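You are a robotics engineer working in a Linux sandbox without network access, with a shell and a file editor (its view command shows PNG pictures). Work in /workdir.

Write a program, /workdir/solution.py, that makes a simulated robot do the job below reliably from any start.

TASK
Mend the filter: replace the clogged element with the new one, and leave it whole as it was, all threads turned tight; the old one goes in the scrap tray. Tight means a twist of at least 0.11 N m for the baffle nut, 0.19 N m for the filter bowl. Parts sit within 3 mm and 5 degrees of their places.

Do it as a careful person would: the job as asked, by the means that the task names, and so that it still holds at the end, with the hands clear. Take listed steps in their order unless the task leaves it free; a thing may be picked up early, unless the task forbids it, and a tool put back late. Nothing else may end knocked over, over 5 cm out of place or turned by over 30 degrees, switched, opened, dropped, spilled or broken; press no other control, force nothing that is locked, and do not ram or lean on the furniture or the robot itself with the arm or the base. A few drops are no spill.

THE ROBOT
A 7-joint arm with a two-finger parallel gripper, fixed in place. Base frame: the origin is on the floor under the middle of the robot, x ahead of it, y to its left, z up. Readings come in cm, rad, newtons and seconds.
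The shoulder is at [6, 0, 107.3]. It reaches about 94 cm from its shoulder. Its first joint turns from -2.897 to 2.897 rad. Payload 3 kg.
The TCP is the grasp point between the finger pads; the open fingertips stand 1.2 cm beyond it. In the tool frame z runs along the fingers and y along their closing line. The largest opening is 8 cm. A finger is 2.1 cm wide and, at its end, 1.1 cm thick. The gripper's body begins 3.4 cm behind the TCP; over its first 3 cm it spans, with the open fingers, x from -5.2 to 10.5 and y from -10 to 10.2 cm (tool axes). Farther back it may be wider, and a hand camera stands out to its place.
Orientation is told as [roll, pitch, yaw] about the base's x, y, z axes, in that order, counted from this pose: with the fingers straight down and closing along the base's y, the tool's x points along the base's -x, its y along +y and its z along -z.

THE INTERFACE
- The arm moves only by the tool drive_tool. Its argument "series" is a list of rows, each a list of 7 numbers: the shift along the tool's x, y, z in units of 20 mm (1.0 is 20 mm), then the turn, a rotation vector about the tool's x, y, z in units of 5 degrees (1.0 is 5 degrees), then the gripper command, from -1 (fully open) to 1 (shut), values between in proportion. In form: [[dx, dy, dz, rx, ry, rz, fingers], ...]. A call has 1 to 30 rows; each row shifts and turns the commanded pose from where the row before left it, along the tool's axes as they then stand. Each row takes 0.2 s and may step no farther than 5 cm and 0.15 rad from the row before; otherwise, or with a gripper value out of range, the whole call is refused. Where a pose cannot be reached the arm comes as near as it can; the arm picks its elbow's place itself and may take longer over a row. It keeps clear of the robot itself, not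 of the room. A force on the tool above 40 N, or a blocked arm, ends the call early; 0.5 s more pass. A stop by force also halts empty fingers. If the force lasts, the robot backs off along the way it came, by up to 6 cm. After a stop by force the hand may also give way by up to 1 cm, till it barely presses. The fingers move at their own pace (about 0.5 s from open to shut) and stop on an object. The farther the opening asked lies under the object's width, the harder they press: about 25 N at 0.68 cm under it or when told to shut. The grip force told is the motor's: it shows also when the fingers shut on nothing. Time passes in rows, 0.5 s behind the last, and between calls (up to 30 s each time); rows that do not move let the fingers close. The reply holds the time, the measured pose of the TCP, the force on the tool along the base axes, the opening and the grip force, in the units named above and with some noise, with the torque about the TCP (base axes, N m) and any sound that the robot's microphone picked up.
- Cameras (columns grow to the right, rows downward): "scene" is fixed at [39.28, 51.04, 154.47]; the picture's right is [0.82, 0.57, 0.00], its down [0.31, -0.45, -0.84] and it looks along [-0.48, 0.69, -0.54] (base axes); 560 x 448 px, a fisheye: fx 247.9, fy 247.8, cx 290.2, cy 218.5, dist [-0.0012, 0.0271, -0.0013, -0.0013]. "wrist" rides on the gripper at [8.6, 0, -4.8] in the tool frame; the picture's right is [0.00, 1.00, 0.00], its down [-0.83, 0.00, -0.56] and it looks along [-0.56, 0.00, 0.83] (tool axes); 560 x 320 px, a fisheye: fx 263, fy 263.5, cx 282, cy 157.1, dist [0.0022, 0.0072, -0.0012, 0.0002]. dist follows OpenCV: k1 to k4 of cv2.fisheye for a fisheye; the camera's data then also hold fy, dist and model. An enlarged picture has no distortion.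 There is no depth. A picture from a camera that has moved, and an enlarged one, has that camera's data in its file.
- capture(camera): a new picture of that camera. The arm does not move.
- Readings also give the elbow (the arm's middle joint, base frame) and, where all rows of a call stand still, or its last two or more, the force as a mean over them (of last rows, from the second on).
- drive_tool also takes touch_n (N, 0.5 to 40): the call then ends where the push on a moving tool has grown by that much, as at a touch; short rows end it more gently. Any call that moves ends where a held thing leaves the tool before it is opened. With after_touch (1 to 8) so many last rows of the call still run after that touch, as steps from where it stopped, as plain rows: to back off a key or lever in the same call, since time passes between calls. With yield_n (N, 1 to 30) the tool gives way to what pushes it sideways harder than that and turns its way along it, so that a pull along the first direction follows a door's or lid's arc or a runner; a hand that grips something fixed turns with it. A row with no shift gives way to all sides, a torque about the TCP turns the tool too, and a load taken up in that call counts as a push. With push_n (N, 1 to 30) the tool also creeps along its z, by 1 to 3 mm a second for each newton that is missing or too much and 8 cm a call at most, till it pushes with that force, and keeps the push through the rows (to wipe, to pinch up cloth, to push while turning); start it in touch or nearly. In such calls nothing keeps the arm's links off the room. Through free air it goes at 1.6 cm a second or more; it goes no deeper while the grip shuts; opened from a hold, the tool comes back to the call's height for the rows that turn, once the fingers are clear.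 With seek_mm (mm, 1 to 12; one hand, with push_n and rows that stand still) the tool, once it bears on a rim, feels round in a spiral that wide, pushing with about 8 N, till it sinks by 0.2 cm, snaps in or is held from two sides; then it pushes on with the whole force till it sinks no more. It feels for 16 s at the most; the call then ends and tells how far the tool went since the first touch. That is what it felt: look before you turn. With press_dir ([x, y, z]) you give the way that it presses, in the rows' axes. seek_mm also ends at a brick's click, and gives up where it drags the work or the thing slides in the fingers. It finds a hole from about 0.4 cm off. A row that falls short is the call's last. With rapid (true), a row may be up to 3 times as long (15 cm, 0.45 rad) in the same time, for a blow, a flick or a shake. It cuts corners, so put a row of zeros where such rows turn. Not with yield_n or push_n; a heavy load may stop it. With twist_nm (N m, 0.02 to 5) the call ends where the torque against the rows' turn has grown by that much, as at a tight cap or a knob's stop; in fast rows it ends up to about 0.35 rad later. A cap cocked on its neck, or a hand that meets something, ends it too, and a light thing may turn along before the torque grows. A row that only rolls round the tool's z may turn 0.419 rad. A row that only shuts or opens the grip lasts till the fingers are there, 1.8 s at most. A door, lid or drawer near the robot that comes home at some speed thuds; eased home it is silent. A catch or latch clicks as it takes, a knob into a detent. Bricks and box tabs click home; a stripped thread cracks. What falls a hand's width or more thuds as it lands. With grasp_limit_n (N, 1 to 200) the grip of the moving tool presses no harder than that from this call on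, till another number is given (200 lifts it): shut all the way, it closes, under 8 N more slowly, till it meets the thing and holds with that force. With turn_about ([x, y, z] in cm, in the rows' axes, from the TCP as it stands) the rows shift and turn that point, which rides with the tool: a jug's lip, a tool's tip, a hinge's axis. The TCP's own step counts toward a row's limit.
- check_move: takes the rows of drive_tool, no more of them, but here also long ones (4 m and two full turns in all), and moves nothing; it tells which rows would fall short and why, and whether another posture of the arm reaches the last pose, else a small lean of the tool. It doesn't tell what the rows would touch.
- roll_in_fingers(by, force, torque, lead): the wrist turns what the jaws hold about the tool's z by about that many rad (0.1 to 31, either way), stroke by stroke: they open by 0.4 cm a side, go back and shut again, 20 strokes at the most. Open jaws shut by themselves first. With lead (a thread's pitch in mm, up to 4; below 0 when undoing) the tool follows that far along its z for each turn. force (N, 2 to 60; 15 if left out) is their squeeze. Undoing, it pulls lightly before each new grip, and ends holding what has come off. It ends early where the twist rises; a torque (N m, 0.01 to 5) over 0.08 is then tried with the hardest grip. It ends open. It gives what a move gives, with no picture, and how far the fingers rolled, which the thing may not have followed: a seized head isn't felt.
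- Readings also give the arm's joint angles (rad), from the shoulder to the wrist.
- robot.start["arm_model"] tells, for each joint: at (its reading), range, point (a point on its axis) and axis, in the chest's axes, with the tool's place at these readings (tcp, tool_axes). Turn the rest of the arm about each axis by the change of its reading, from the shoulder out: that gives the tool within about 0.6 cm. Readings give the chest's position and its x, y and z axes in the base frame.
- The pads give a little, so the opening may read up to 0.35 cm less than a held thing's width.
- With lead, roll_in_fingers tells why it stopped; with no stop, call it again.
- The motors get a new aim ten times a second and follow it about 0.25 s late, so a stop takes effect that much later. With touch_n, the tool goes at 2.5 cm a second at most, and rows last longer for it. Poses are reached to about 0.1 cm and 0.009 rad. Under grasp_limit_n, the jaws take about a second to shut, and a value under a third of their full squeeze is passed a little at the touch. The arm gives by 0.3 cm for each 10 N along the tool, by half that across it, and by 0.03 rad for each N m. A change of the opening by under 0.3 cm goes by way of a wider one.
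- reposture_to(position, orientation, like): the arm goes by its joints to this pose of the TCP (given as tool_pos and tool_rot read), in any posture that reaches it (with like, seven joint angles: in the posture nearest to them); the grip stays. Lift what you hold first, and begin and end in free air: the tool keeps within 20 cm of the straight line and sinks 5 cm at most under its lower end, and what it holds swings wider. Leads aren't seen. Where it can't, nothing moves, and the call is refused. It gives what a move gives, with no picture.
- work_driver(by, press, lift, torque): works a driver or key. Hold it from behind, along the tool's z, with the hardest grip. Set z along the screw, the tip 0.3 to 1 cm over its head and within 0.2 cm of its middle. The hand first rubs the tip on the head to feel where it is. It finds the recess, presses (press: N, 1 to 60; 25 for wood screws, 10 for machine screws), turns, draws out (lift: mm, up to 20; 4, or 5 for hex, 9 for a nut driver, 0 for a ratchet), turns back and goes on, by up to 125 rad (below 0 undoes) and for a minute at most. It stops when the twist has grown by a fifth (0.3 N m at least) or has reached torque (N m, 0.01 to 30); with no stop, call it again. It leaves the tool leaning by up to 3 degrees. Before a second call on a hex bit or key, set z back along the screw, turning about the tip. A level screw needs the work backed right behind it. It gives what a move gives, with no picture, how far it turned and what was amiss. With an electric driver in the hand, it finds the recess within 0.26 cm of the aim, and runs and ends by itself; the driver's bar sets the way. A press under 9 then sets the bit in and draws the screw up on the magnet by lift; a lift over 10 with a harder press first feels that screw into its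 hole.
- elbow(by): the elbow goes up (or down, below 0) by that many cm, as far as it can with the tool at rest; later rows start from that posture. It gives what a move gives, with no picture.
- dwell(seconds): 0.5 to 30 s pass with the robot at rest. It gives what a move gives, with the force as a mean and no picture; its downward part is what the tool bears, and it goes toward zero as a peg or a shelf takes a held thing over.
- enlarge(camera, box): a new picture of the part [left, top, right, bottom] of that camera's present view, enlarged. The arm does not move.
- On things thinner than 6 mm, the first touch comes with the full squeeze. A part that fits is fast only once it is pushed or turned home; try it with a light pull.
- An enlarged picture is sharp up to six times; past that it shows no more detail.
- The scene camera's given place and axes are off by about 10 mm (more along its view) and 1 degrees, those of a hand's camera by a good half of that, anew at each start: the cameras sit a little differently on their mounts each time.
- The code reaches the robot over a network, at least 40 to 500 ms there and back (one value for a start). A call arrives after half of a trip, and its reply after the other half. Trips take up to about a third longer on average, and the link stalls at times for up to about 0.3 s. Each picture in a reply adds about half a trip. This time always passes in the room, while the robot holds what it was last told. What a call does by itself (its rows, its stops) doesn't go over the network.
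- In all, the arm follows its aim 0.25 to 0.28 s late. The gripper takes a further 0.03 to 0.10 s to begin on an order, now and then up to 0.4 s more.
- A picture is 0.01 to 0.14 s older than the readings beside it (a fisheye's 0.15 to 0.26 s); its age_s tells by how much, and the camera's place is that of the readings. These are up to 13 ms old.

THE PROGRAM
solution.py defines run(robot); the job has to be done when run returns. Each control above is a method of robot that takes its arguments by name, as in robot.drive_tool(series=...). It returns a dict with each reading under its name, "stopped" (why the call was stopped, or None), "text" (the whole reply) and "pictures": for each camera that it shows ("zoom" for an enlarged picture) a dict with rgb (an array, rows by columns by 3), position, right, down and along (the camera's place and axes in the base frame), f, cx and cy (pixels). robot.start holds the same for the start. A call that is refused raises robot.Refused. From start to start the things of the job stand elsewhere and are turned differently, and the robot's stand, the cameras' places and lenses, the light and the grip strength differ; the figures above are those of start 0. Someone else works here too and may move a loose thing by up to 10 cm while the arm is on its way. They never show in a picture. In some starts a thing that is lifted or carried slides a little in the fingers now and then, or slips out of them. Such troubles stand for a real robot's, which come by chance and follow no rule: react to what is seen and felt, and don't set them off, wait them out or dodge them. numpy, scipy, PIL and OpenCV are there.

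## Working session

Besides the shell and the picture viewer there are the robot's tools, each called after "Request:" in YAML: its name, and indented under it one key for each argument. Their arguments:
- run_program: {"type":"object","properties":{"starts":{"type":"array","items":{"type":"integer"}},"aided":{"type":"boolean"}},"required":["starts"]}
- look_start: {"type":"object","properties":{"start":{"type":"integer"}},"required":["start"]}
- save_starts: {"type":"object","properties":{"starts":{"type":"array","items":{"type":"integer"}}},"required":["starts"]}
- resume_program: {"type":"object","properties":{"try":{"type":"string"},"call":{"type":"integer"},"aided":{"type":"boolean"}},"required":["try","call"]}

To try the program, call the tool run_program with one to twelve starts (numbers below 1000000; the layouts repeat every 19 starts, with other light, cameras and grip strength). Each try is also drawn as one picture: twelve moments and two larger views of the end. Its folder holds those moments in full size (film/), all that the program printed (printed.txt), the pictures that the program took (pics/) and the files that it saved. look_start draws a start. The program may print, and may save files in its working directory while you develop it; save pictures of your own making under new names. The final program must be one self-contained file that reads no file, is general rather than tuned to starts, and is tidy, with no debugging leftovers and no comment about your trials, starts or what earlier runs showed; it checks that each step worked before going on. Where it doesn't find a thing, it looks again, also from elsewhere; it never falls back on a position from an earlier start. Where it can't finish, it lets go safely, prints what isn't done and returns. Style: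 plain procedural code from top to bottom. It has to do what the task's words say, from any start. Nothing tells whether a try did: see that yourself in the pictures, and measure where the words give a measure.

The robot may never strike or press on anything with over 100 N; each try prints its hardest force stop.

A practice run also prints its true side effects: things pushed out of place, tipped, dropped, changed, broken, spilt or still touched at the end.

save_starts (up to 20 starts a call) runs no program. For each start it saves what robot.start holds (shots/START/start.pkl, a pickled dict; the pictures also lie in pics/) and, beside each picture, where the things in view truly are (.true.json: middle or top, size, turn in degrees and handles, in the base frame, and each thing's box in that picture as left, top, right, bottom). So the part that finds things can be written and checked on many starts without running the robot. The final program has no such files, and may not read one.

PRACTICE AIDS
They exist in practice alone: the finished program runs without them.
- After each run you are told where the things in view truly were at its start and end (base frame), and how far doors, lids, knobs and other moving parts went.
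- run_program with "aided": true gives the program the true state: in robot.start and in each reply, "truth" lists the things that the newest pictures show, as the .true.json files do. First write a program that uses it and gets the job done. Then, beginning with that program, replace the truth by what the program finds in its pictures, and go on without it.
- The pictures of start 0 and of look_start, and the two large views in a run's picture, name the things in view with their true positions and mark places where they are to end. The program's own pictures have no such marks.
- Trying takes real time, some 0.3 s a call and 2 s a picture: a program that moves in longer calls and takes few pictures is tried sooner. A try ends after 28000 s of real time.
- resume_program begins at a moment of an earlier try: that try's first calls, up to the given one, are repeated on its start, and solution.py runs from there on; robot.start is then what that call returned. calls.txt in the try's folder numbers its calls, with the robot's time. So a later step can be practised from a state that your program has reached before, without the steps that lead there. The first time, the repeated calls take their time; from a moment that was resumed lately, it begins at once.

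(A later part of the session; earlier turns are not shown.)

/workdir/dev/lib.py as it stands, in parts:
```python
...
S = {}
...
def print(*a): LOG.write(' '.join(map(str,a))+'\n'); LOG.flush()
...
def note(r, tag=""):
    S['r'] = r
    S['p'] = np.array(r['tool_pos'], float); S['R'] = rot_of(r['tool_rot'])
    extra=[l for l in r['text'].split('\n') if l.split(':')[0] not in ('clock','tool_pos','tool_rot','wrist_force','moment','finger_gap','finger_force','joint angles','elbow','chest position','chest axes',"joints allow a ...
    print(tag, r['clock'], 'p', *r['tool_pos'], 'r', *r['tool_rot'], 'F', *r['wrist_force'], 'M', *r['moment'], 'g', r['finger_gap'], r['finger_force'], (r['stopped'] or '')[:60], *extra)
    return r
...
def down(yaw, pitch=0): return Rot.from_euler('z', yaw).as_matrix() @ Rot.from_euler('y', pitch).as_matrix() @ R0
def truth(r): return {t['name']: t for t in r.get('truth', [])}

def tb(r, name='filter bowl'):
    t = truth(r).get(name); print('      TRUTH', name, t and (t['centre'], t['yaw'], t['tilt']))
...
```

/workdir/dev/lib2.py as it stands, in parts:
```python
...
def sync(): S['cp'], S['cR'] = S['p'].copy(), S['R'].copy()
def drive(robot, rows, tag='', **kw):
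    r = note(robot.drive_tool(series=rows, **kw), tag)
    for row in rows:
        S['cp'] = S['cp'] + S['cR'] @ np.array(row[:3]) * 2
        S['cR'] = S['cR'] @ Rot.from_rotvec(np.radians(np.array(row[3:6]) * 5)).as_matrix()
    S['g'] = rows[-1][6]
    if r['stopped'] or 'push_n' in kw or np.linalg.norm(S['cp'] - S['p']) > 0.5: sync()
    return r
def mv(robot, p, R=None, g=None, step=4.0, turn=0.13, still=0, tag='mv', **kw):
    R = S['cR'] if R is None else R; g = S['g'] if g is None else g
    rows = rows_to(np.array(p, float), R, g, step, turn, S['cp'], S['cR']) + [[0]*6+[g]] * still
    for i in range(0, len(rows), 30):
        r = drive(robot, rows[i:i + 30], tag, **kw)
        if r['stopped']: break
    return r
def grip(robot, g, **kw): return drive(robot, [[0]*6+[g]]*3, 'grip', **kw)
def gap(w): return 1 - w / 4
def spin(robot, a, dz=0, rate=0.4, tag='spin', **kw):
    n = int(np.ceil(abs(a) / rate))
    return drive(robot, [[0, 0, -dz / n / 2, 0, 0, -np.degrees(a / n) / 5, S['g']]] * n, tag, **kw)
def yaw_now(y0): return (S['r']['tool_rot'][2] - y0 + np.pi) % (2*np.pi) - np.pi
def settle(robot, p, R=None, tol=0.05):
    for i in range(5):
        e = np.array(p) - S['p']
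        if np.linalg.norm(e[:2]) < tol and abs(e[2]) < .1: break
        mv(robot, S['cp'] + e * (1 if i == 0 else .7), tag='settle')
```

View /tmp/m.png

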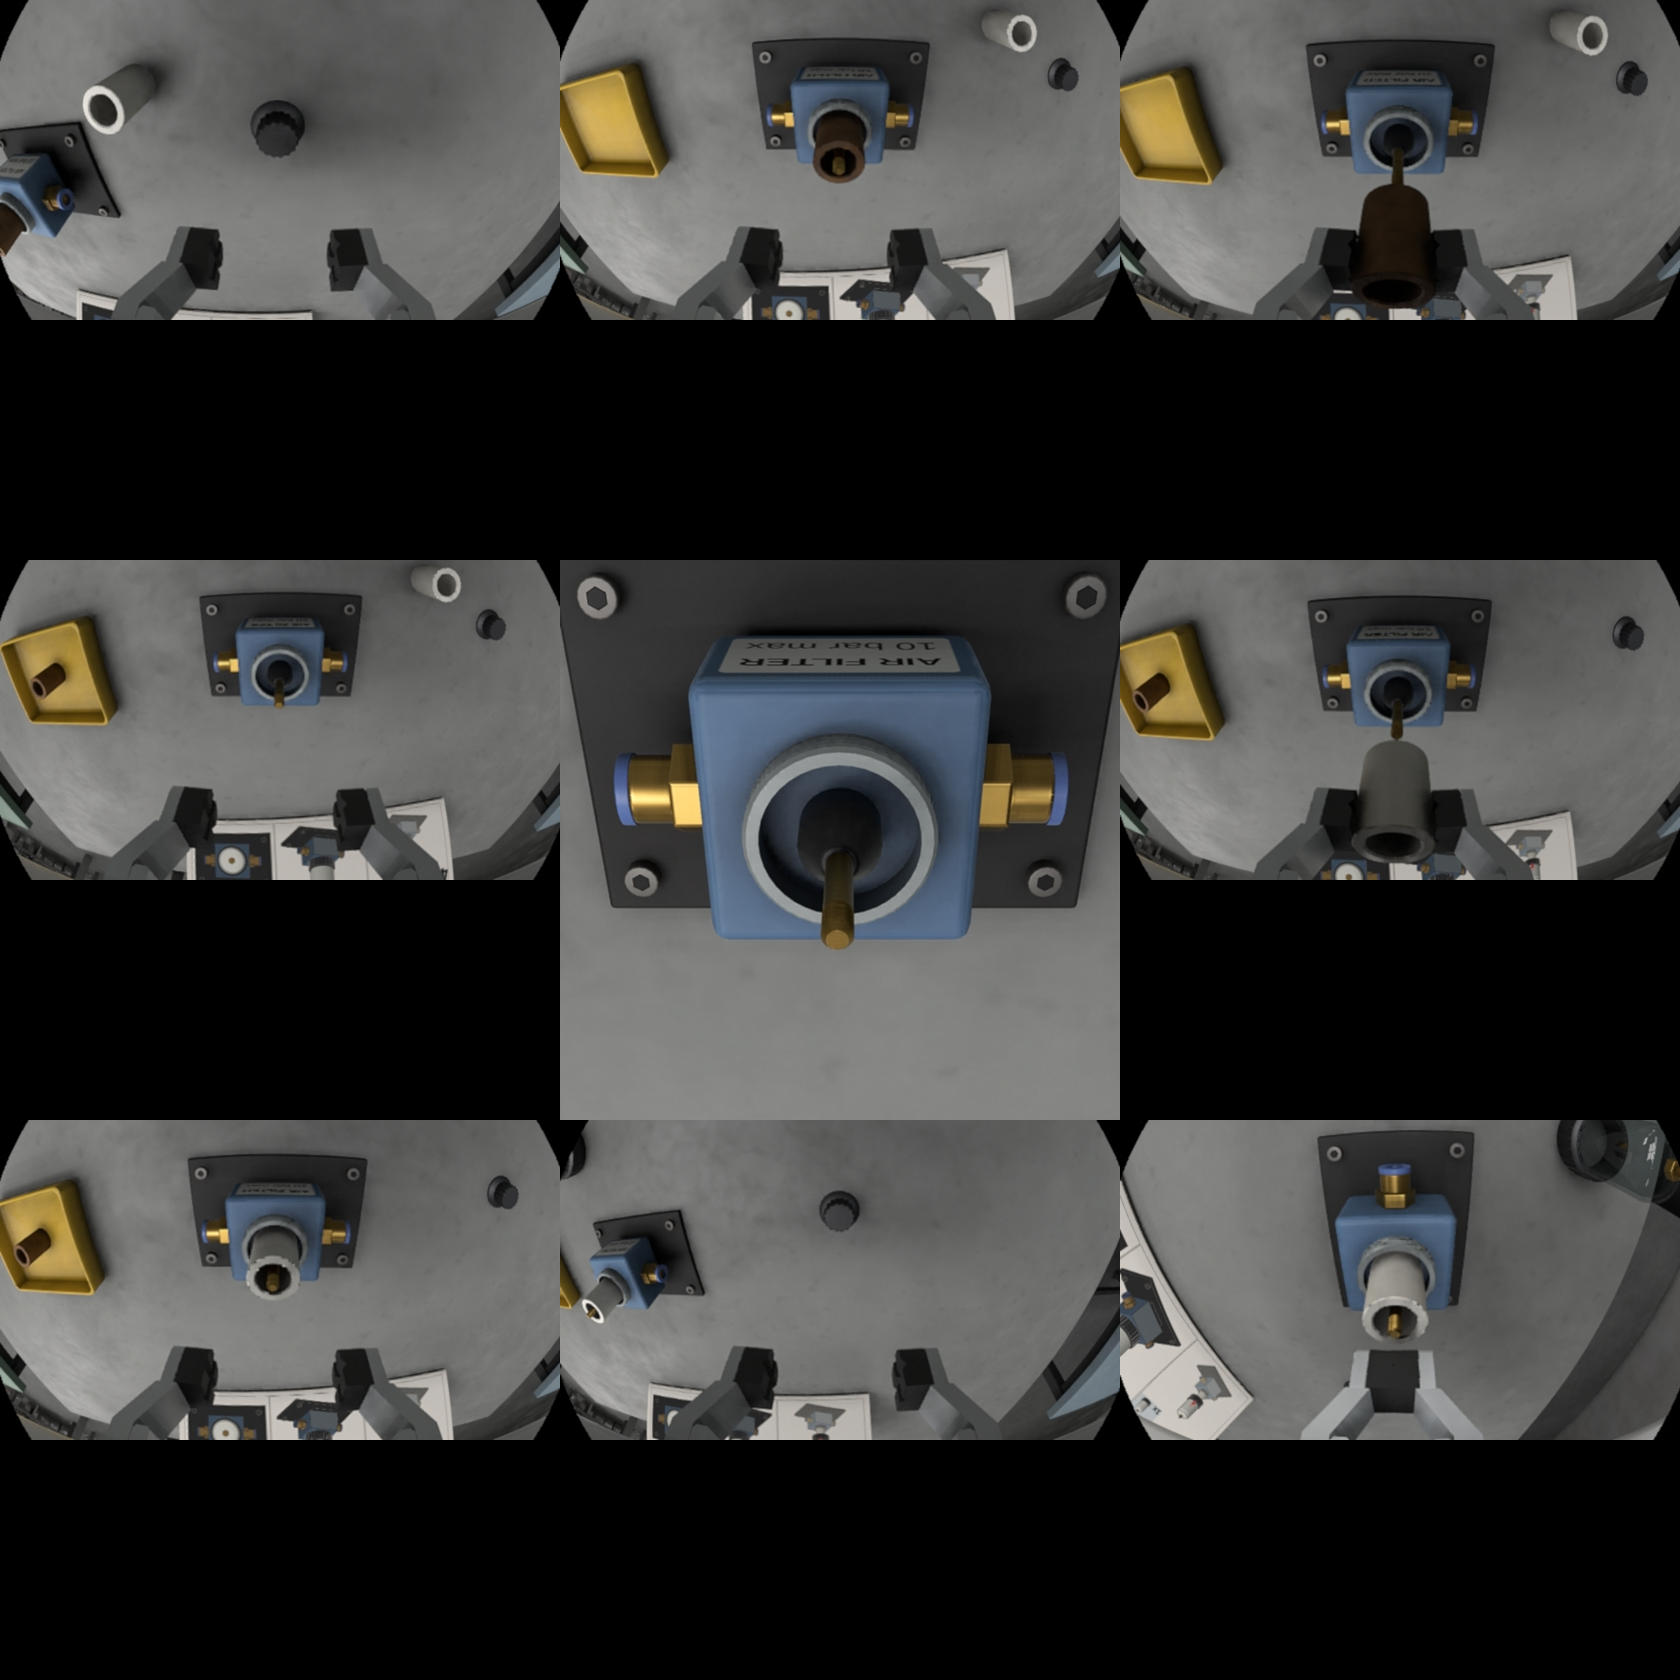

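```bash
cd /workdir; cat > dev/e7.py <<'EOF'
def mom(robot, n=6):
    m = [robot.dwell(seconds=0.5)['moment'][2] for i in range(n)]
    print('   MZ', np.round(np.mean(m), 3), m)
def doup(robot, c, y0, name, width, pitch, twist):
    for k in range(18):
        r = spin(robot, -3.1, 0, rate=0.25, twist_nm=twist, push_n=4); tb(r, name)
        print(r['stopped'])
        if r['stopped']: return
        z = S['p'][2]
        grip(robot, gap(width + 1.5))
        spin(robot, 1.55 - yaw_now(y0), tag='back')
        mv(robot, c + z * Z, down(y0 + 1.55), tag='back')
        grip(robot, 1)
def run(robot):
    r = robot.dwell(seconds=.5); note(r); sync(); S['g'] = 1
    c = np.array([45.255, 52.326, 0]); y0 = np.radians(45)
    N = 'baffle nut'
    mv(robot, c + 92 * Z, g=0); 
    b = np.array([34.6, 71.2, 0])
    mv(robot, b + 92 * Z, down(y0)); r = robot.capture(camera='wrist'); tb(r, N)
    b = np.array(truth(r)[N]['centre']); b[2] = 0
    mv(robot, b + 78 * Z); settle(robot, b + 78 * Z); mv(robot, b + 75.65 * Z); r = grip(robot, 1); tb(r, N)
    mv(robot, b + 88 * Z); r = mv(robot, c + 88 * Z, down(y0 + 1.55)); tb(r, N)
    mv(robot, c + 86.8 * Z); settle(robot, c + 86.8 * Z); r = robot.capture(camera='wrist'); tb(r, N)
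    r = mv(robot, S['cp'] - 2 * Z, step=.2, touch_n=3); tb(r, N)
    r = drive(robot, [[0]*6+[1]]*3, 'seek', push_n=6, seek_mm=4); tb(r, N); print(r['text'])
    doup(robot, c, y0, N, 2.4, .1, 0.08)
    mom(robot)
    for i in range(6):
        r = spin(robot, -0.03); tb(r, N); mom(robot)
EOF
cat dev/lib.py dev/lib2.py dev/e7.py > solution.py
```

```text
(no output)
```

Request:
resume_program:
  try: "runs/009_start3"
  call: 182
  aided: true

```text
start 3: the program ran to its end; ended at 521 s after 129 calls; force stops 2, the hardest at 40 N; side effects: air baffle is still touched; picture: runs/010_start3/film.png
truly, at the start (base frame, cm): new element middle [30.9, 56.3, 76.0], turned -117.0 degrees; baffle nut middle [45.3, 52.3, 84.5], turned -45.0 degrees; filter bowl middle [45.3, 52.3, 84.2], turned -45.0 degrees; clogged element middle [45.3, 52.3, 81.6], turned -45.0 degrees; scrap tray top [65.1, 33.9, 74.5], turned -45.0 degrees; scrap tray middle [65.1, 33.9, 75.5], turned -45.0 degrees
truly, at the end (base frame, cm): new element middle [45.2, 52.3, 81.6], turned -64.0 degrees; baffle nut middle [45.3, 52.3, 84.5], turned 104.0 degrees; filter bowl middle [40.8, 37.0, 78.6], turned 32.0 degrees; clogged element middle [65.1, 33.8, 76.5], turned -45.0 degrees; scrap tray top [65.1, 33.9, 74.5], turned -45.0 degrees; scrap tray middle [65.1, 33.9, 75.5], turned -45.0 degrees; leaflet middle [65.5, 81.7, 87.3], turned -39.0 degrees
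```

```bash
cd /workdir; d=$(ls -d runs/* | tail -1); grep -v "^back\|^settle\|^None\|^grip\|^[a-z_ ]*:" $d/log.txt | cut -c1-330; tail -1 $d/calls.txt
```

```text
 302.4 p 45.09 52.4 86.36 r -0.002 -0.002 2.334 F 0.1 -0.9 0.4 M 0.0 -0.01 0.0 g 0.01 27.8  mean force: [-0.19, -0.18, 0.12] stops so far: 2, the hardest at 40 N
mv 303.8 p 45.43 52.39 91.96 r -0.002 -0.002 2.334 F 0.0 0.1 -0.7 M -0.03 -0.01 -0.01 g 4.01 0.0  stops so far: 2, the hardest at 40 N
mv 306.9 p 34.56 71.09 91.86 r 0.005 0.005 0.782 F -1.0 -0.3 -0.9 M 0.0 0.0 0.02 g 4.01 0.1  stops so far: 2, the hardest at 40 N
      TRUTH baffle nut ([34.6, 71.2, 74.9], 20.0, 0)
mv 308.8 p 34.6 71.13 77.97 r 0.007 0.004 0.787 F 0.0 0.5 0.4 M -0.01 -0.01 -0.03 g 4.01 0.0  stops so far: 2, the hardest at 40 N
mv 314.6 p 34.64 71.26 75.87 r 0.006 0.002 0.787 F 1.1 0.2 1.9 M 0.0 0.03 -0.02 g 4.01 0.1  stops so far: 2, the hardest at 40 N
      TRUTH baffle nut ([34.6, 71.2, 75.0], 21.0, 0)
mv 317.7 p 34.55 71.08 88.1 r 0.0 0.003 0.787 F 0.6 -0.1 -1.1 M -0.01 -0.02 0.02 g 2.32 37.3  stops so far: 2, the hardest at 40 N
mv 320.9 p 45.29 52.18 88.11 r 0.0 -0.002 2.328 F -0.1 0.5 -0.3 M 0.01 -0.02 -0.01 g 2.32 36.4  stops so far: 2, the hardest at 40 N
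      TRUTH baffle nut ([45.3, 52.1, 87.4], 109.0, 0)
mv 321.9 p 45.32 52.18 86.84 r 0.0 -0.002 2.332 F -0.7 0.7 -0.1 M -0.02 -0.01 0.05 g 2.32 37.3  stops so far: 2, the hardest at 40 N
      TRUTH baffle nut ([45.3, 52.3, 86.1], 109.0, 0)
mv 326.2 p 45.19 52.39 85.83 r 0.002 -0.001 2.337 F 0.1 0.8 0.2 M -0.02 -0.01 -0.02 g 2.32 37.3 stopped in row 7: the force on the tool changed by as much a stops so far: 2, the hardest at 40 N stopped in row 7: the force on the tool changed by as much as was asked; the commanded pose now lies on the row's line, as far along as 
      TRUTH baffle nut ([45.3, 52.3, 85.1], 110.0, 0)
seek 334.2 p 45.19 52.39 85.83 r 0.002 -0.002 2.321 F 0.4 -1.0 -1.1 M 0.06 -0.03 -0.02 g 2.32 37.1 stopped in row 3: it sank and bears again, or is held from t mean force: [1.0, -0.3, 5.57] the tool went since the first touch: [0.0, 0.0, 0.0] stops so far: 2, the hardest at 40 N stopped in row 3: it sank and bears again, or is h
      TRUTH baffle nut ([45.3, 52.3, 85.1], 109.0, 0)
joints allow a turn about the tool's z of: [4.014, -2.793]
stopped in row 3: it sank and bears again, or is held from two sides; the commanded pose is now the measured one
spin 337.6 p 45.34 52.26 85.79 r 0.002 0.0 -0.782 F 2.3 -5.4 4.8 M 0.0 0.0 -0.01 g 2.32 36.7  stops so far: 2, the hardest at 40 N
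      TRUTH baffle nut ([45.3, 52.3, 85.1], -68.0, 0)
spin 347.9 p 45.4 52.2 85.39 r -0.004 -0.002 -0.765 F 2.7 -6.7 4.5 M -0.07 -0.04 -0.01 g 3.19 37.0  stops so far: 2, the hardest at 40 N
      TRUTH baffle nut ([45.3, 52.3, 85.0], 121.0, 0)
spin 357.9 p 45.24 52.33 85.28 r 0.0 0.005 -0.785 F -1.0 -1.4 3.1 M -0.05 -0.01 0.05 g 3.2 36.9  stops so far: 2, the hardest at 40 N
      TRUTH baffle nut ([45.3, 52.3, 85.0], -56.0, 0)
spin 368.1 p 45.28 52.3 84.99 r 0.0 0.002 -0.761 F -1.6 -2.8 3.1 M 0.02 0.03 -0.02 g 3.22 36.7  stops so far: 2, the hardest at 40 N
      TRUTH baffle nut ([45.3, 52.3, 84.9], 125.0, 0)
spin 377.9 p 45.28 52.32 84.78 r -0.002 -0.002 -0.759 F -2.0 -4.2 3.9 M -0.03 0.04 0.0 g 3.2 37.2  stops so far: 2, the hardest at 40 N
      TRUTH baffle nut ([45.3, 52.3, 84.9], -53.0, 0)
spin 388.2 p 45.26 52.3 84.49 r 0.0 -0.002 -0.765 F -1.5 -2.0 4.4 M -0.05 0.01 -0.03 g 3.26 36.7  stops so far: 2, the hardest at 40 N
      TRUTH baffle nut ([45.3, 52.3, 84.8], 128.0, 0)
spin 398.6 p 45.26 52.31 84.16 r 0.003 0.0 -0.759 F -0.4 -0.3 3.3 M -0.04 0.04 -0.02 g 3.25 36.7  stops so far: 2, the hardest at 40 N
      TRUTH baffle nut ([45.3, 52.3, 84.8], -50.0, 0)
spin 408.4 p 45.29 52.32 83.98 r 0.001 0.001 -0.77 F -1.4 -3.4 2.1 M -0.11 0.05 0.02 g 3.29 36.5  stops so far: 2, the hardest at 40 N
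      TRUTH baffle nut ([45.3, 52.3, 84.8], 132.0, 0)
spin 419.3 p 45.3 52.3 83.78 r 0.0 0.0 -0.77 F -1.5 -4.1 4.9 M -0.18 0.17 0.01 g 3.24 36.6  stops so far: 2, the hardest at 40 N
      TRUTH baffle nut ([45.3, 52.3, 84.7], -47.0, 0)
spin 429.1 p 45.33 52.27 83.45 r 0.0 0.003 -0.758 F 1.2 -5.0 4.0 M 0.11 -0.14 -0.02 g 3.29 36.8  stops so far: 2, the hardest at 40 N
      TRUTH baffle nut ([45.3, 52.3, 84.7], 136.0, 0)
spin 441.2 p 45.4 52.18 83.15 r -0.002 -0.004 -0.766 F 2.5 -12.6 2.2 M 0.11 0.0 0.03 g 3.28 37.7  stops so far: 2, the hardest at 40 N
      TRUTH baffle nut ([45.3, 52.3, 84.6], -43.0, 0)
spin 453.3 p 45.51 52.08 82.92 r 0.003 0.001 -0.763 F 4.7 -14.2 5.5 M 0.36 -0.1 0.02 g 3.21 36.6  stops so far: 2, the hardest at 40 N
      TRUTH baffle nut ([45.3, 52.3, 84.6], 145.0, 0)
spin 463.0 p 45.22 52.35 82.82 r 0.007 0.0 0.175 F -1.7 -1.7 0.3 M 0.01 0.07 -0.01 g 3.2 36.7 stopped in row 11: the torque grew by the amount asked; the  stops so far: 2, the hardest at 40 N stopped in row 11: the torque grew by the amount asked; the commanded pose is now the measured one
      TRUTH baffle nut ([45.3, 52.3, 84.5], 112.0, 0)
stopped in row 11: the torque grew by the amount asked; the commanded pose is now the measured one
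   MZ -0.005 [-0.05, -0.04, 0.05, -0.04, 0.02, 0.03]
spin 471.4 p 45.23 52.35 82.82 r 0.005 -0.002 0.15 F -0.9 -0.8 0.0 M 0.1 -0.03 0.06 g 3.2 36.8  stops so far: 2, the hardest at 40 N
      TRUTH baffle nut ([45.3, 52.3, 84.5], 112.0, 0)
   MZ -0.02 [0.08, -0.09, 0.06, -0.04, -0.05, -0.08]
spin 479.7 p 45.23 52.35 82.82 r 0.003 -0.002 0.117 F -1.8 -0.5 0.5 M -0.19 -0.03 0.08 g 3.2 36.7  stops so far: 2, the hardest at 40 N
      TRUTH baffle nut ([45.3, 52.3, 84.5], 110.0, 0)
   MZ -0.04 [-0.01, -0.03, -0.03, -0.08, -0.04, -0.05]
spin 488.0 p 45.24 52.35 82.82 r 0.002 -0.002 0.089 F -3.0 -2.1 0.1 M -0.02 0.02 0.03 g 3.2 36.8  stops so far: 2, the hardest at 40 N
      TRUTH baffle nut ([45.3, 52.3, 84.5], 109.0, 0)
   MZ -0.022 [0.01, 0.02, -0.06, -0.1, 0.1, -0.1]
spin 496.4 p 45.24 52.35 82.82 r 0.002 -0.002 0.059 F -1.7 -1.6 2.0 M -0.15 0.06 -0.01 g 3.2 37.5  stops so far: 2, the hardest at 40 N
      TRUTH baffle nut ([45.3, 52.3, 84.5], 107.0, 0)
   MZ -0.035 [-0.03, -0.06, 0.05, -0.09, 0.0, -0.08]
spin 504.8 p 45.25 52.34 82.81 r 0.001 0.0 0.026 F -1.6 -2.3 1.3 M 0.19 0.01 0.04 g 3.2 37.0  stops so far: 2, the hardest at 40 N
      TRUTH baffle nut ([45.3, 52.3, 84.5], 106.0, 0)
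   MZ -0.032 [0.02, -0.1, 0.06, -0.08, -0.06, -0.03]
spin 513.4 p 45.25 52.34 82.81 r 0.004 0.0 0.0 F -0.3 0.3 1.3 M -0.32 0.01 0.04 g 3.2 37.5  stops so far: 2, the hardest at 40 N
      TRUTH baffle nut ([45.3, 52.3, 84.5], 104.0, 0)
   MZ -0.028 [-0.01, -0.04, -0.08, 0.07, -0.05, -0.06]
311 520.8 s dwell
```

```bash
cd /workdir; cat > dev/a1.py <<'EOF'
import numpy as np, cv2
from scipy.spatial.transform import Rotation as Rot
LOG = open('log.txt','w')
def log(*a): LOG.write(' '.join(map(str,a))+'\n'); LOG.flush()
R0 = np.diag([-1.0, 1.0, -1.0]); UP = np.array([0, 0, 1.])
S = {'held': None}
def down(yaw, pitch=0): return Rot.from_euler('z', yaw).as_matrix() @ Rot.from_euler('y', pitch).as_matrix() @ R0
def truth(r): return {t['name']: t for t in r.get('truth', [])}
def note(r, tag=''):
    S['r'] = r; S['p'] = np.array(r['tool_pos'], float); S['R'] = Rot.from_euler('xyz', r['tool_rot']).as_matrix() @ R0
    ex = [l[:110] for l in r['text'].split('\n') if l.split(':')[0] not in ('clock','tool_pos','tool_rot','wrist_force','moment','finger_gap','finger_force','joint angles','elbow','chest position','chest axes',"joints allow a turn about the tool's z of")]
    t = truth(r).get(S['held'])
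    log(tag, r['clock'], 'p', *r['tool_pos'], 'r', *r['tool_rot'], 'F', *r['wrist_force'], 'Mz', r['moment'][2], 'g', r['finger_gap'], r['finger_force'], *ex,
        *(('|', S['held'], 'off', *np.round(S['R'].T @ (np.array(t['centre']) - S['p']), 2), 'z', t['centre'][2], 'yaw', t['yaw'], 'tilt', t['tilt']) if t else ()))
    return r
def drive(robot, rows, tag='', **kw):
    p0, Ra = S['cp'].copy(), S['cR'].copy()
    r = note(robot.drive_tool(series=[[float(x) for x in row] for row in rows], **kw), tag)
    for row in rows:
        S['cp'] = S['cp'] + S['cR'] @ np.array(row[:3]) * 2
        S['cR'] = S['cR'] @ Rot.from_rotvec(np.radians(np.array(row[3:6]) * 5)).as_matrix()
    S['g'] = rows[-1][6]
    if r['stopped'] and "row's line" in r['stopped']:
        d = S['cp'] - p0; d /= np.linalg.norm(d); S['cp'] = p0 + d * (d @ (S['p'] - p0))
    elif r['stopped'] or np.linalg.norm(S['cp'] - S['p']) > 0.6: S['cp'], S['cR'] = S['p'].copy(), S['R'].copy()
    elif 'push_n' in kw: S['cp'][2] = S['p'][2]
    elif np.linalg.norm(r['wrist_force']) < 2 and np.any(np.array(rows)[:, :6]):
        S['cp'] += .3 * (S['p'] - S['cp']); S['cR'] = S['cR'] @ Rot.from_rotvec(.3 * Rot.from_matrix(S['cR'].T @ S['R']).as_rotvec()).as_matrix()
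    return r
def mv(robot, p, R=None, g=None, step=4.0, turn=0.13, still=0, tag='mv', **kw):
    R = S['cR'] if R is None else R; g = S['g'] if g is None else g
    d = p - S['cp']; rv = Rot.from_matrix(S['cR'].T @ R).as_rotvec()
    n = int(max(1, np.ceil(np.linalg.norm(d) / step), np.ceil(np.linalg.norm(rv) / turn)))
    rows = [[*((S['cR'] @ Rot.from_rotvec(rv * i / n).as_matrix()).T @ d / n / 2), *(np.degrees(rv / n) / 5), g] for i in range(n)] + [[0]*6+[g]] * still
    for i in range(0, len(rows), 30):
        r = drive(robot, rows[i:i + 30], tag, **kw)
        if r['stopped']: break
    return r
def settle(robot, p, R=None):
    for i in range(5):
        mv(robot, p, R, tag='settle')
        if np.linalg.norm(p - S['p']) < .08: break
def grip(robot, g, **kw): return drive(robot, [[0]*6+[g]]*3, 'grip', **kw)
def gap(w): return 1 - w / 4
def spin(robot, a, dz=0, rate=0.4, tag='spin', **kw):
    n = int(np.ceil(abs(a) / rate))
    return drive(robot, [[0, 0, -dz / n / 2, 0, 0, -np.degrees(a / n) / 5, S['g']]] * n, tag, **kw)
def rel(y0): return (S['r']['tool_rot'][2] - y0 + np.pi) % (2*np.pi) - np.pi
def seen(robot, name):
    t = truth(robot.capture(camera='wrist')).get(name)
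    if t is None: raise RuntimeError(name + ' not seen')
    return t
def undo(robot, c, z, y0, name, width, pitch):
    S['held'] = name
    for k in range(20):
        if abs(rel(y0) + 1.55) > .1: spin(robot, -1.55 - rel(y0), tag='back')
        mv(robot, c + z * UP, down(y0 - 1.55), tag='back')
        grip(robot, 1)
        spin(robot, 3.1, pitch / 2, rate=0.3)
        z += pitch / 2
        r = mv(robot, S['cp'] + .5 * UP, step=0.1, touch_n=5, tag='pull')
        if not r['stopped']: return z
        grip(robot, gap(width + 1.5))
def holds(w): return abs(S['r']['finger_gap'] - w) < .6
def carry(robot, p, R, w, **kw):
    r = mv(robot, p, R, tag='CARRY', **kw)
    if r['stopped'] or not holds(w):
        log('LOST', r['text']); r = robot.dwell(seconds=2); note(r, 'after'); log(r['truth']); robot.capture(camera='wrist')
        mv(robot, S['p'] * [1, 1, 0] + 100 * UP, g=-1); log(robot.capture(camera='wrist')['truth'])
        raise RuntimeError('lost ' + S['held'])
def setdown(robot, b, z, y0, w):
    carry(robot, b + S['cp'][2] * UP, down(y0), w); carry(robot, b + (z + 2) * UP, None, w)
    mv(robot, b + (z - 1) * UP, step=.3, touch_n=3, tag='SET'); grip(robot, gap(min(8, w + 2))); mv(robot, b + 95 * UP); S['held'] = None
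def pick(robot, name, b, z, yaw, w, c):
    for k in range(4):
        mv(robot, S['cp'] * [1, 1, 0] + 97 * UP, g=gap(min(8, w + 2.5))); mv(robot, b + 97 * UP, down(yaw))
        t = seen(robot, name); b = np.array(t['centre']) * [1, 1, 0]
        d = c - b
        if np.linalg.norm(d) < 15 and name != 'filter bowl':
            a = (np.arctan2(d[1], d[0]) - yaw + np.pi) % (2 * np.pi) - np.pi
            if abs(a) < 2.: yaw += a
        mv(robot, b + 97 * UP, down(yaw)); mv(robot, b + (z + 3.5) * UP); settle(robot, b + (z + 3.5) * UP)
        b2 = np.array(seen(robot, name)['centre']) * [1, 1, 0]
        if np.linalg.norm(b2 - b) > .3: log('MOVED early', name, b, b2); b = b2; continue
        mv(robot, b + z * UP, touch_n=6, step=.5); S['held'] = name
        grip(robot, 1)
        if holds(w): return S['R'].T @ (b - S['p'] * [1, 1, 0]) * [1, 0, 0]
        log('MOVED late', name); S['held'] = None
    raise RuntimeError('no pick')
def mom(robot, n=5):
    m = [robot.dwell(seconds=0.5)['moment'][2] for i in range(n)]
    log('   MZ', np.round(np.mean(m), 3), np.round(np.std(m), 3)); return np.mean(m)
def doup(robot, c, z, y0, name, width, pitch, twist, off):
    R = down(y0 + 1.55)
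    carry(robot, c - R @ off + S['cp'][2] * UP, down(y0), width); carry(robot, S['cp'], R, width); carry(robot, c - R @ off + (z + 2) * UP, R, width, step=1.5)
    settle(robot, c - R @ off + (z + 2) * UP, R)
    mv(robot, S['cp'] - 3 * UP, step=.2, touch_n=3, tag='TOUCH')
    drive(robot, [[0]*6+[1]]*3, 'SEEK', push_n=6, seek_mm=4)
    for k in range(18):
        r = spin(robot, -3.1, 0 if k == 0 else -pitch / 2, rate=0.25, twist_nm=twist, **({'push_n': 4} if k == 0 else {}), tag='doup')
        if r['stopped']: break
        z -= pitch / 2
        grip(robot, gap(width + 1.5))
        spin(robot, 1.55 - rel(y0), tag='back'); mv(robot, c + z * UP, R, tag='back'); grip(robot, 1)
    mom(robot)
    for i in range(S['probe']):
        spin(robot, -0.08, tag='probe'); mom(robot)
    grip(robot, gap(width + 2)); S['held'] = None; mv(robot, c + 97 * UP)
def job(robot):
    r = note(robot.start); S['cp'], S['cR'], S['g'] = S['p'].copy(), S['R'].copy(), -1; S['probe'] = 14
    T = truth(robot.start)
    c = np.array(T['filter bowl']['centre']); y0 = np.radians(T['filter bowl']['yaw'] + 90); c[2] = 0
    u = np.array([np.cos(y0), np.sin(y0), 0]); v = np.array([-u[1], u[0], 0])
    mv(robot, c - 8 * u + 112 * UP, down(y0), still=1)
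    T = truth(robot.capture(camera='wrist')); log(T)
    e = np.array(T['new element']['centre']) * [1, 1, 0]; t = np.array(T['scrap tray'].get('centre') or T['scrap tray']['top']) * [1, 1, 0]
    bb = c - 13 * u - 14 * v
    bn = max([c + a * u + b * v for a in (-12, 0) for b in (18, 30)], key=lambda q: np.linalg.norm(q - e))
    mv(robot, c + 98 * UP); mv(robot, c + 86.0 * UP, step=2)
    z = undo(robot, c, 85.8, y0, 'filter bowl', 4.9, 0.2)
    carry(robot, c + (z + 7) * UP, None, 4.9, step=1); setdown(robot, bb, 80.3, y0, 4.9)
    mv(robot, c + 95 * UP); mv(robot, c + 85.2 * UP, step=2, g=0)
    z = undo(robot, c, 85.2, y0, 'baffle nut', 2.35, 0.1)
    carry(robot, c + 89 * UP, None, 2.35, step=1); setdown(robot, bn, 75.65, y0, 2.35)
    mv(robot, c + 95 * UP); mv(robot, c + 82.8 * UP, step=2, g=gap(4.8)); S['held'] = 'clogged element'; grip(robot, 1)
    carry(robot, c + 89 * UP, None, 2.7, step=1); setdown(robot, t, 77.7, y0, 2.7)
    off = pick(robot, 'new element', e, 77.2, y0, 2.7, c)
    carry(robot, S['cp'] * [1, 1, 0] + 89 * UP, None, 2.7); carry(robot, c - down(y0) @ off + 89 * UP, down(y0), 2.7); carry(robot, S['cp'] - 3 * UP, None, 2.7)
    settle(robot, c - down(y0) @ off + 86 * UP); mv(robot, S['cp'] - 4 * UP, step=.3, touch_n=4, tag='SET'); grip(robot, gap(4.8)); mv(robot, c + 95 * UP)
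    off = pick(robot, 'baffle nut', bn, 75.7, y0, 2.35, c)
    carry(robot, S['cp'] * [1, 1, 0] + 89 * UP, None, 2.35)
    doup(robot, c, 85.85, y0, 'baffle nut', 2.35, .1, .08, off)
    off = pick(robot, 'filter bowl', bb, 80.2, y0, 4.9, c)
    carry(robot, S['cp'] * [1, 1, 0] + 93.5 * UP, None, 4.9)
    doup(robot, c, 86.4, y0, 'filter bowl', 4.9, .2, .12, off)
    robot.capture(camera='wrist')
def run(robot):
    try: job(robot)
    except RuntimeError as e: print('FAILED', e)
EOF
cp dev/a1.py solution.py
```

```text
(no output)
```

Request:
run_program:
  starts: [4]
  aided: true

```text
start 4: the program ran to its end; ended at 635 s after 356 calls; force stops 0; side effects: none; picture: runs/011_start4/film.png
truly, at the start (base frame, cm): new element middle [26.1, 59.8, 76.0], turned 136.0 degrees; baffle nut middle [48.8, 55.9, 84.5], turned -45.0 degrees; filter bowl middle [48.8, 55.9, 84.2], turned -45.0 degrees; clogged element middle [48.8, 55.9, 81.6], turned -45.0 degrees; scrap tray top [68.6, 37.5, 74.5], turned -45.0 degrees
truly, at the end (base frame, cm): new element middle [48.8, 55.9, 81.6], turned 136.0 degrees; baffle nut middle [48.8, 55.9, 84.5], turned 79.0 degrees; filter bowl middle [56.5, 31.3, 76.6], turned 53.0 degrees; clogged element middle [68.6, 37.4, 76.5], turned -45.0 degrees; scrap tray top [68.6, 37.5, 74.5], turned -45.0 degrees; scrap tray middle [68.6, 37.5, 75.5], turned -45.0 degrees
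FAILED lost filter bowl
```

```bash
cd /workdir; d=$(ls -d runs/* | tail -1); grep  "^CARRY\|^SET\|^TOUCH\|^SEEK\|^doup\|^probe\|MZ\|LOST\|MOVED" $d/log.txt | sed 's/ p .* r [-0-9.]* [-0-9.]* / r /; s/stopped in row/st/; s/the commanded.*|/|/' | cut -c1-200
```

```text
CARRY 90.3 r 2.339 F -0.6 -0.5 -0.7 Mz 0.03 g 4.82 44.9 | filter bowl off 0.05 -0.07 1.58 z 92.0 yaw 120.0 tilt 0
CARRY 93.7 r 0.792 F 0.2 0.1 0.4 Mz -0.03 g 4.82 45.1 | filter bowl off 0.04 -0.05 1.55 z 92.0 yaw 31.0 tilt 0
CARRY 95.2 r 0.786 F 0.3 0.6 -0.2 Mz 0.04 g 4.81 44.0 | filter bowl off 0.07 0.06 2.09 z 80.3 yaw 33.0 tilt 0
SET 97.5 r 0.786 F -0.4 -0.4 -0.3 Mz -0.04 g 4.81 44.2 st 8: the force on the tool changed by as much as was asked; | filter bowl off 0.04 0.02 2.12 z 78.6 yaw 33.0 tilt 0
CARRY 260.1 r 2.342 F -0.2 -0.1 0.2 Mz 0.0 g 2.31 45.5 | baffle nut off -0.1 0.0 0.65 z 88.4 yaw 109.0 tilt 0
CARRY 263.4 r 0.791 F -0.5 -0.2 1.6 Mz 0.02 g 2.31 45.0 | baffle nut off -0.08 0.02 0.58 z 88.4 yaw 20.0 tilt 0
CARRY 265.0 r 0.787 F 0.1 -1.4 -0.8 Mz 0.03 g 2.31 44.7 | baffle nut off -0.06 -0.03 0.67 z 76.9 yaw 20.0 tilt 0
SET 267.4 r 0.787 F 0.2 0.6 0.3 Mz -0.01 g 2.31 45.0 out of reach, approached as far as the arm can: row 8 (row 8: the arm is stretched; short by 0.4 cm and 0.0 ra | baffle nut off -0.06 -0.01 0.66 z 
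CARRY 280.1 r 0.787 F 0.1 0.5 0.1 Mz 0.01 g 2.71 45.4 | clogged element off 0.08 0.01 1.28 z 87.8 yaw -45.0 tilt 0
CARRY 282.4 r 0.787 F 0.4 -0.1 0.7 Mz 0.0 g 2.71 45.1 | clogged element off 0.09 -0.05 1.36 z 87.8 yaw -45.0 tilt 0
CARRY 283.9 r 0.786 F -0.1 -0.5 0.4 Mz -0.01 g 2.71 44.6 | clogged element off 0.04 -0.03 1.34 z 78.5 yaw -45.0 tilt 0
SET 286.5 r 0.787 F -1.1 0.3 -0.3 Mz -0.03 g 2.71 44.8 st 9: the force on the tool changed by as much as was asked; | clogged element off 0.11 0.01 1.34 z 76.5 yaw -45.0 tilt 0
CARRY 308.0 r 0.785 F 0.1 0.3 0.4 Mz 0.0 g 2.7 45.2 | new element off -0.05 -0.01 1.31 z 87.5 yaw 136.0 tilt 0
CARRY 310.1 r 0.78 F -0.1 0.3 0.4 Mz 0.01 g 2.7 45.0 | new element off -0.11 -0.05 1.25 z 87.6 yaw 135.0 tilt 0
CARRY 311.3 r 0.789 F 0.6 -0.4 0.2 Mz 0.04 g 2.7 45.2 | new element off -0.07 -0.02 1.34 z 84.7 yaw 136.0 tilt 0
SET 320.1 r 0.787 F -0.2 -0.1 0.7 Mz 0.03 g 2.7 45.3 st 13: the force on the tool changed by as much as was asked; | new element off -0.08 -0.05 1.33 z 81.6 yaw 136.0 tilt 0
CARRY 342.2 r 0.785 F 0.2 -0.4 -0.5 Mz 0.0 g 2.31 44.4 | baffle nut off -0.1 0.05 0.64 z 88.3 yaw 20.0 tilt 0
CARRY 344.7 r 0.78 F -0.2 0.2 -0.3 Mz -0.02 g 2.31 45.4 | baffle nut off -0.09 -0.03 0.62 z 88.4 yaw 20.0 tilt 1
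CARRY 348.0 r 2.326 F 0.1 -0.7 -0.2 Mz -0.01 g 2.31 45.2 | baffle nut off -0.08 -0.02 0.65 z 88.3 yaw 108.0 tilt 0
CARRY 349.1 r 2.335 F 0.4 0.0 0.1 Mz 0.03 g 2.31 45.0 | baffle nut off -0.1 -0.01 0.61 z 87.3 yaw 109.0 tilt 0
TOUCH 353.3 r 2.335 F -0.4 0.0 0.2 Mz 0.03 g 2.31 45.0 st 11: the force on the tool changed by as much as was asked; | baffle nut off -0.1 -0.04 0.73 z 85.1 yaw 111.0 tilt 0
SEEK 358.6 r 2.335 F -0.1 -0.1 0.3 Mz -0.02 g 2.31 44.5 mean force: [-0.76, 0.13, 5.85] the tool went since the first touch: [0.0, 0.0, 0.0] st 3: it sank and bears again, or is held from two sides; |
doup 362.0 r -0.768 F -4.1 1.3 3.5 Mz 0.0 g 2.31 44.4 | baffle nut off -0.11 0.04 0.69 z 85.1 yaw -66.0 tilt 0
doup 373.0 r -0.766 F -0.1 0.3 0.4 Mz -0.03 g 2.3 45.0 | baffle nut off 0.01 0.03 0.61 z 85.0 yaw 117.0 tilt 0
doup 383.3 r -0.768 F -0.4 -0.5 0.4 Mz 0.03 g 2.25 45.2 | baffle nut off 0.02 0.03 0.72 z 85.0 yaw -60.0 tilt 0
doup 393.6 r -0.772 F -1.8 2.4 1.1 Mz -0.01 g 2.31 45.1 | baffle nut off -0.04 0.03 0.77 z 84.9 yaw 122.0 tilt 0
doup 404.1 r -0.773 F -2.2 -1.7 -0.3 Mz -0.03 g 2.29 44.8 | baffle nut off -0.09 0.04 0.68 z 84.9 yaw -57.0 tilt 0
doup 414.6 r -0.766 F -2.4 -0.5 0.5 Mz 0.0 g 2.32 44.9 | baffle nut off -0.09 0.03 0.69 z 84.9 yaw 124.0 tilt 0
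doup 425.4 r -0.771 F -3.9 -1.3 -1.1 Mz -0.02 g 2.31 44.4 | baffle nut off 0.01 0.03 0.74 z 84.8 yaw -56.0 tilt 0
doup 436.1 r -0.773 F -1.5 3.5 -0.3 Mz -0.03 g 2.3 45.1 | baffle nut off -0.09 0.03 0.77 z 84.7 yaw 124.0 tilt 0
doup 447.4 r -0.769 F -0.3 -0.5 -1.9 Mz -0.05 g 2.31 44.6 | baffle nut off 0.01 0.02 0.79 z 84.7 yaw -53.0 tilt 0
doup 458.9 r -0.773 F -2.5 -3.1 -0.1 Mz -0.05 g 2.29 44.8 | baffle nut off -0.0 0.03 0.77 z 84.7 yaw 128.0 tilt 0
doup 469.3 r -0.771 F -0.8 -0.6 0.0 Mz -0.04 g 2.31 44.9 | baffle nut off 0.01 0.05 0.76 z 84.6 yaw -49.0 tilt 0
doup 480.6 r -0.764 F 0.4 1.4 -2.0 Mz -0.02 g 2.34 44.9 | baffle nut off -0.04 0.05 0.7 z 84.6 yaw 133.0 tilt 0
doup 489.6 r 1.927 F -0.3 0.4 -0.1 Mz 0.07 g 2.37 45.0 st 4: the torque grew by the amount asked; | baffle nut off -0.06 -0.04 0.87 z 84.5 yaw 110.0 tilt 0
   MZ 0.032 0.019
probe 497.5 r 1.85 F 0.4 1.9 -0.1 Mz 0.1 g 2.37 44.8 | baffle nut off -0.06 -0.03 0.87 z 84.5 yaw 106.0 tilt 0
   MZ 0.044 0.027
probe 505.5 r 1.77 F -2.2 -1.5 1.3 Mz 0.17 g 2.37 44.4 | baffle nut off -0.07 -0.03 0.87 z 84.5 yaw 101.0 tilt 0
   MZ 0.066 0.027
probe 513.5 r 1.688 F -3.1 -3.5 2.3 Mz 0.2 g 2.37 45.5 | baffle nut off -0.07 -0.02 0.87 z 84.5 yaw 97.0 tilt 0
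   MZ 0.088 0.075
probe 521.5 r 1.611 F -1.9 -0.3 0.7 Mz 0.2 g 2.37 44.7 | baffle nut off -0.07 -0.03 0.87 z 84.5 yaw 92.0 tilt 0
   MZ 0.028 0.131
probe 529.4 r 1.536 F 0.6 0.6 -0.3 Mz 0.28 g 2.36 45.2 | baffle nut off -0.06 -0.02 0.87 z 84.5 yaw 92.0 tilt 0
   MZ -0.034 0.131
probe 537.3 r 1.45 F -2.1 -0.2 -0.1 Mz 0.09 g 2.33 44.8 | baffle nut off -0.09 -0.02 0.87 z 84.5 yaw 92.0 tilt 0
   MZ -0.022 0.142
probe 545.1 r 1.374 F 0.2 -0.6 0.3 Mz 0.2 g 2.29 45.2 | baffle nut off -0.05 -0.01 0.87 z 84.5 yaw 92.0 tilt 0
   MZ -0.036 0.119
probe 553.1 r 1.295 F -0.9 -0.3 -0.3 Mz 0.29 g 2.29 45.4 | baffle nut off -0.08 -0.01 0.87 z 84.5 yaw 90.0 tilt 0
   MZ 0.006 0.075
probe 561.0 r 1.22 F -0.5 -0.8 0.3 Mz 0.42 g 2.29 44.6 | baffle nut off -0.07 -0.01 0.87 z 84.5 yaw 87.0 tilt 0
   MZ 0.066 0.108
probe 568.9 r 1.142 F 0.2 -0.1 2.0 Mz 0.57 g 2.29 45.1 | baffle nut off -0.05 -0.01 0.87 z 84.5 yaw 83.0 tilt 0
   MZ 0.19 0.113
probe 576.9 r 1.063 F -0.3 1.3 3.2 Mz 0.61 g 2.29 45.0 | baffle nut off -0.06 -0.0 0.86 z 84.5 yaw 80.0 tilt 0
   MZ 0.242 0.087
probe 584.8 r 0.977 F -2.3 -1.6 1.2 Mz 0.49 g 2.34 45.0 | baffle nut off -0.08 -0.01 0.86 z 84.5 yaw 79.0 tilt 0
   MZ 0.104 0.123
probe 592.7 r 0.895 F -2.1 -0.1 0.5 Mz 0.34 g 2.33 45.2 | baffle nut off -0.0 -0.0 0.86 z 84.5 yaw 79.0 tilt 0
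   MZ 0.058 0.154
probe 600.4 r 0.817 F -1.4 0.6 0.3 Mz 0.19 g 2.33 44.5 | baffle nut off -0.07 -0.0 0.86 z 84.5 yaw 79.0 tilt 0
   MZ 0.13 0.105
CARRY 629.8 r 0.779 F -0.1 -0.9 0.5 Mz -0.03 g 0.0 34.0 st 4: the held thing left the tool; | filter bowl off -1.1 -8.68 16.93 z 76.6 yaw 53.0 tilt 94
LOST clock: 629.8
```

```bash
cd /workdir; grep -i "sound\|crack\|thud\|click" runs/011_start4/log.txt | cut -c1-250 | head; grep -B3 -A22 "^LOST" runs/011_start4/log.txt | cut -c1-260 | grep -v "^\[\|^chest\|^elbow\|^joint"; grep "^SET 267" runs/011_start4/log.txt
python3 - <<'EOF'
s=open('dev/a1.py').read()
a=s.index('def undo'); b=s.index('def holds')
s=s[:a]+'''import pickle
SHOTS = []
def shot(robot, tag, about=None, half=8):
    r = robot.capture(camera='wrist') if about is None else None
    if about is not None:
        cam = S['cam']; q = S['R'].T @ (about - S['p']) - cam[0]; q = cam[1] @ q
        th = np.arctan2(np.hypot(q[0], q[1]), q[2]); px = np.array([282, 157]) + 263 * th * q[:2] / np.hypot(q[0], q[1]); h = 263 * half / np.linalg.norm(q)
        r = robot.enlarge(camera='wrist', box=[int(max(0, px[0] - h)), int(max(0, px[1] - h)), int(min(560, px[0] + h)), int(min(320, px[1] + h))])
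    pic = list(r['pictures'].values())[0]
    SHOTS.append(dict(tag=tag, pic=pic, p=S['p'], R=S['R'], gap=S['r']['finger_gap'], truth=r['truth']))
    pickle.dump(SHOTS, open('shots.pkl', 'wb'))
    return r
def roll_rows(a, dz, g, rate=.41):
    n = int(np.ceil(abs(a) / rate)); return [[0, 0, -dz / n / 2, 0, 0, -np.degrees(a / n) / 5, g]] * n
def shift_row(p, g): return [[*(S['cR'].T @ (p - S['cp']) / 2), 0, 0, 0, g]]
def crel(y0): return (np.arctan2(-S['cR'][0, 1], S['cR'][1, 1]) - y0 + np.pi - .8) % (2*np.pi) - np.pi + .8
LO, HI = -1.6, 2.4
def undo(robot, c, z, y0, name, width, pitch):
    S['held'] = name; o = gap(width + 1.5); rise = pitch * (HI - LO) / 2 / np.pi
    for k in range(20):
        rows = [[0]*6+[o]] + shift_row(c + z * UP, o) + roll_rows(LO - crel(y0), 0, o) + [[0]*6+[1]] + roll_rows(HI - LO, rise, 1) + [[0, 0, -.15, 0, 0, 0, 1]] + [[0]*6+[1]] * 3
        r = drive(robot, rows, 'UNDO'); z += rise
        if r['mean force'][2] > -2.5: return z
'''+s[b:]
a=s.index('def mom'); b=s.index('def job')
s=s[:a]+'''def doup(robot, c, z, y0, name, width, pitch, twist, off):
    R = down(y0 + 1.5); o = gap(width + 1.5)
    carry(robot, c - R @ off + S['cp'][2] * UP, R, width); carry(robot, c - R @ off + (z + 1.5) * UP, R, width, step=1.5)
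    settle(robot, c - R @ off + (z + 1.5) * UP, R); shot(robot, 'above ' + name)
    mv(robot, S['cp'] - 2.5 * UP, step=.25, touch_n=3, tag='TOUCH')
    drive(robot, [[0]*6+[1]]*3, 'SEEK', push_n=6, seek_mm=4)
    for k in range(18):
        a = LO - crel(y0)
        r = spin(robot, a, 0 if k == 0 else pitch * a / 2 / np.pi, rate=0.3, twist_nm=twist, **({'push_n': 4} if k == 0 else {}), tag='doup')
        if r['stopped']: break
        z += pitch * a / 2 / np.pi
        drive(robot, [[0]*6+[o]] + shift_row(c + z * UP, o) + roll_rows(HI - crel(y0), 0, o) + [[0]*6+[1]], 'back')
    for i in range(S['probe']):
        r = spin(robot, -0.08, tag='probe')
        if r['moment'][2] > S['top'][name]: break
    grip(robot, gap(width + 2)); S['held'] = None; mv(robot, c + 97 * UP)
'''+s[b:]
s=s.replace("S['probe'] = 14","S['probe'] = 8; S['top'] = {'baffle nut': .25, 'filter bowl': .7}\n    w = robot.start['pictures']['wrist']; S['cam'] = (S['R'].T @ (w['position'] - S['p']), np.array([w['right'], w['down'], w['along']]) @ S['R'])")
s=s.replace("t = truth(robot.capture(camera='wrist')).get(name)","t = truth(shot(robot, 'seek ' + name)).get(name)")
s=s.replace("T = truth(robot.capture(camera='wrist')); log(T)","""T = truth(shot(robot, 'survey')); log(T)
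    pl = c + 75 * UP
    shot(robot, 'cal0', pl, 9)
    mv(robot, c - 6 * u + 100 * UP, down(y0, -.3), still=1); shot(robot, 'cal1', pl, 9)
    mv(robot, c + 5 * u + 104 * UP, down(y0, .35), still=1); shot(robot, 'cal2', pl, 9)
    mv(robot, c + 100 * UP, down(y0 + 1.5), still=1); shot(robot, 'cal3', pl, 9); shot(robot, 'side')
    mv(robot, c + 95 * UP, down(y0), still=1); shot(robot, 'cal4', pl, 9)
    mv(robot, c + 95 * UP, down(y0 - 1.5), still=1); shot(robot, 'cal5', pl, 9); shot(robot, 'side')""")
s=s.replace("mv(robot, c + 98 * UP); mv(robot, c + 86.0 * UP, step=2)","mv(robot, c + 86.0 * UP, step=2)")
s=s.replace("robot.capture(camera='wrist')\n        mv(robot, S['p'] * [1, 1, 0] + 100 * UP, g=-1); log(robot.capture(camera='wrist')['truth'])","shot(robot, 'lost')\n        mv(robot, S['p'] * [1, 1, 0] + 100 * UP, g=-1, still=1); log(shot(robot, 'lost2')['truth'])")
s=s.replace("carry(robot, b + (z + 2) * UP, None, w)","carry(robot, b + (z + 2) * UP, None, w); shot(robot, 'held ' + S['held'])")
s=s.replace("for a in (-12, 0) for b in (18, 30)]","for a in (-13, -6) for b in (12, 24)]")
s=s.replace("    robot.capture(camera='wrist')\ndef run","    shot(robot, 'end')\ndef run")
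s=s.replace("if r['stopped'] or not holds(w):","if (r['stopped'] and 'reach' not in r['stopped']) or not holds(w):")
open('dev/a2.py','w').write(s)
EOF
cp dev/a2.py solution.py; python3 -c "import ast;ast.parse(open('solution.py').read())"
```

```text
mv 625.8 p 49.5 36.83 80.09 r 0.002 0.0 0.784 F -0.4 0.4 -0.5 Mz 0.04 g 7.39 0.0
grip 627.4 p 49.51 36.83 80.1 r 0.002 0.0 0.784 F -0.1 -0.2 -0.5 Mz -0.01 g 4.81 45.2 mean force: [-0.33, 0.08, 0.06] | filter bowl off 0.03 -0.02 1.5 z 78.6 yaw 33.0 tilt 0
CARRY 629.8 p 49.62 36.78 93.51 r -0.003 0.003 0.779 F -0.1 -0.9 0.5 Mz -0.03 g 0.0 34.0 stopped in row 4: the held thing left the tool; the commanded pose is now the measured one | filter bowl off -1.1 -8.68 16.93 z 76.6 yaw 53.0 tilt 94
LOST clock: 629.8
tool_pos: [49.62, 36.78, 93.51]
tool_rot: [-0.003, 0.003, 0.779]
wrist_force: [-0.1, -0.9, 0.5]
moment: [0.02, -0.02, -0.03]
finger_gap: 0.0
finger_force: 34.0
stopped in row 4: the held thing left the tool; the commanded pose is now the measured one
after 632.7 p 49.62 36.78 93.51 r -0.003 0.002 0.779 F 0.0 0.0 -0.7 Mz -0.02 g 0.0 34.0 mean force: [-0.11, -0.04, -0.09] | filter bowl off -1.08 -8.68 16.93 z 76.6 yaw 53.0 tilt 94
mv 634.5 p 49.64 36.93 99.97 r -0.003 -0.002 0.78 F -0.4 -0.2 -0.2 Mz -0.02 g 8.01 0.1 | filter bowl off -0.87 -8.76 23.4 z 76.6 yaw 53.0 tilt 94
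SET 267.4 p 27.45 76.96 75.66 r 0.002 0.0 0.787 F 0.2 0.6 0.3 Mz -0.01 g 2.31 45.0 out of reach, approached as far as the arm can: row 8 (row 8: the arm is stretched; short by 0.4 cm and 0.0 ra | baffle nut off -0.06 -0.01 0.66 z 75.0 yaw 20.0 tilt 0
```

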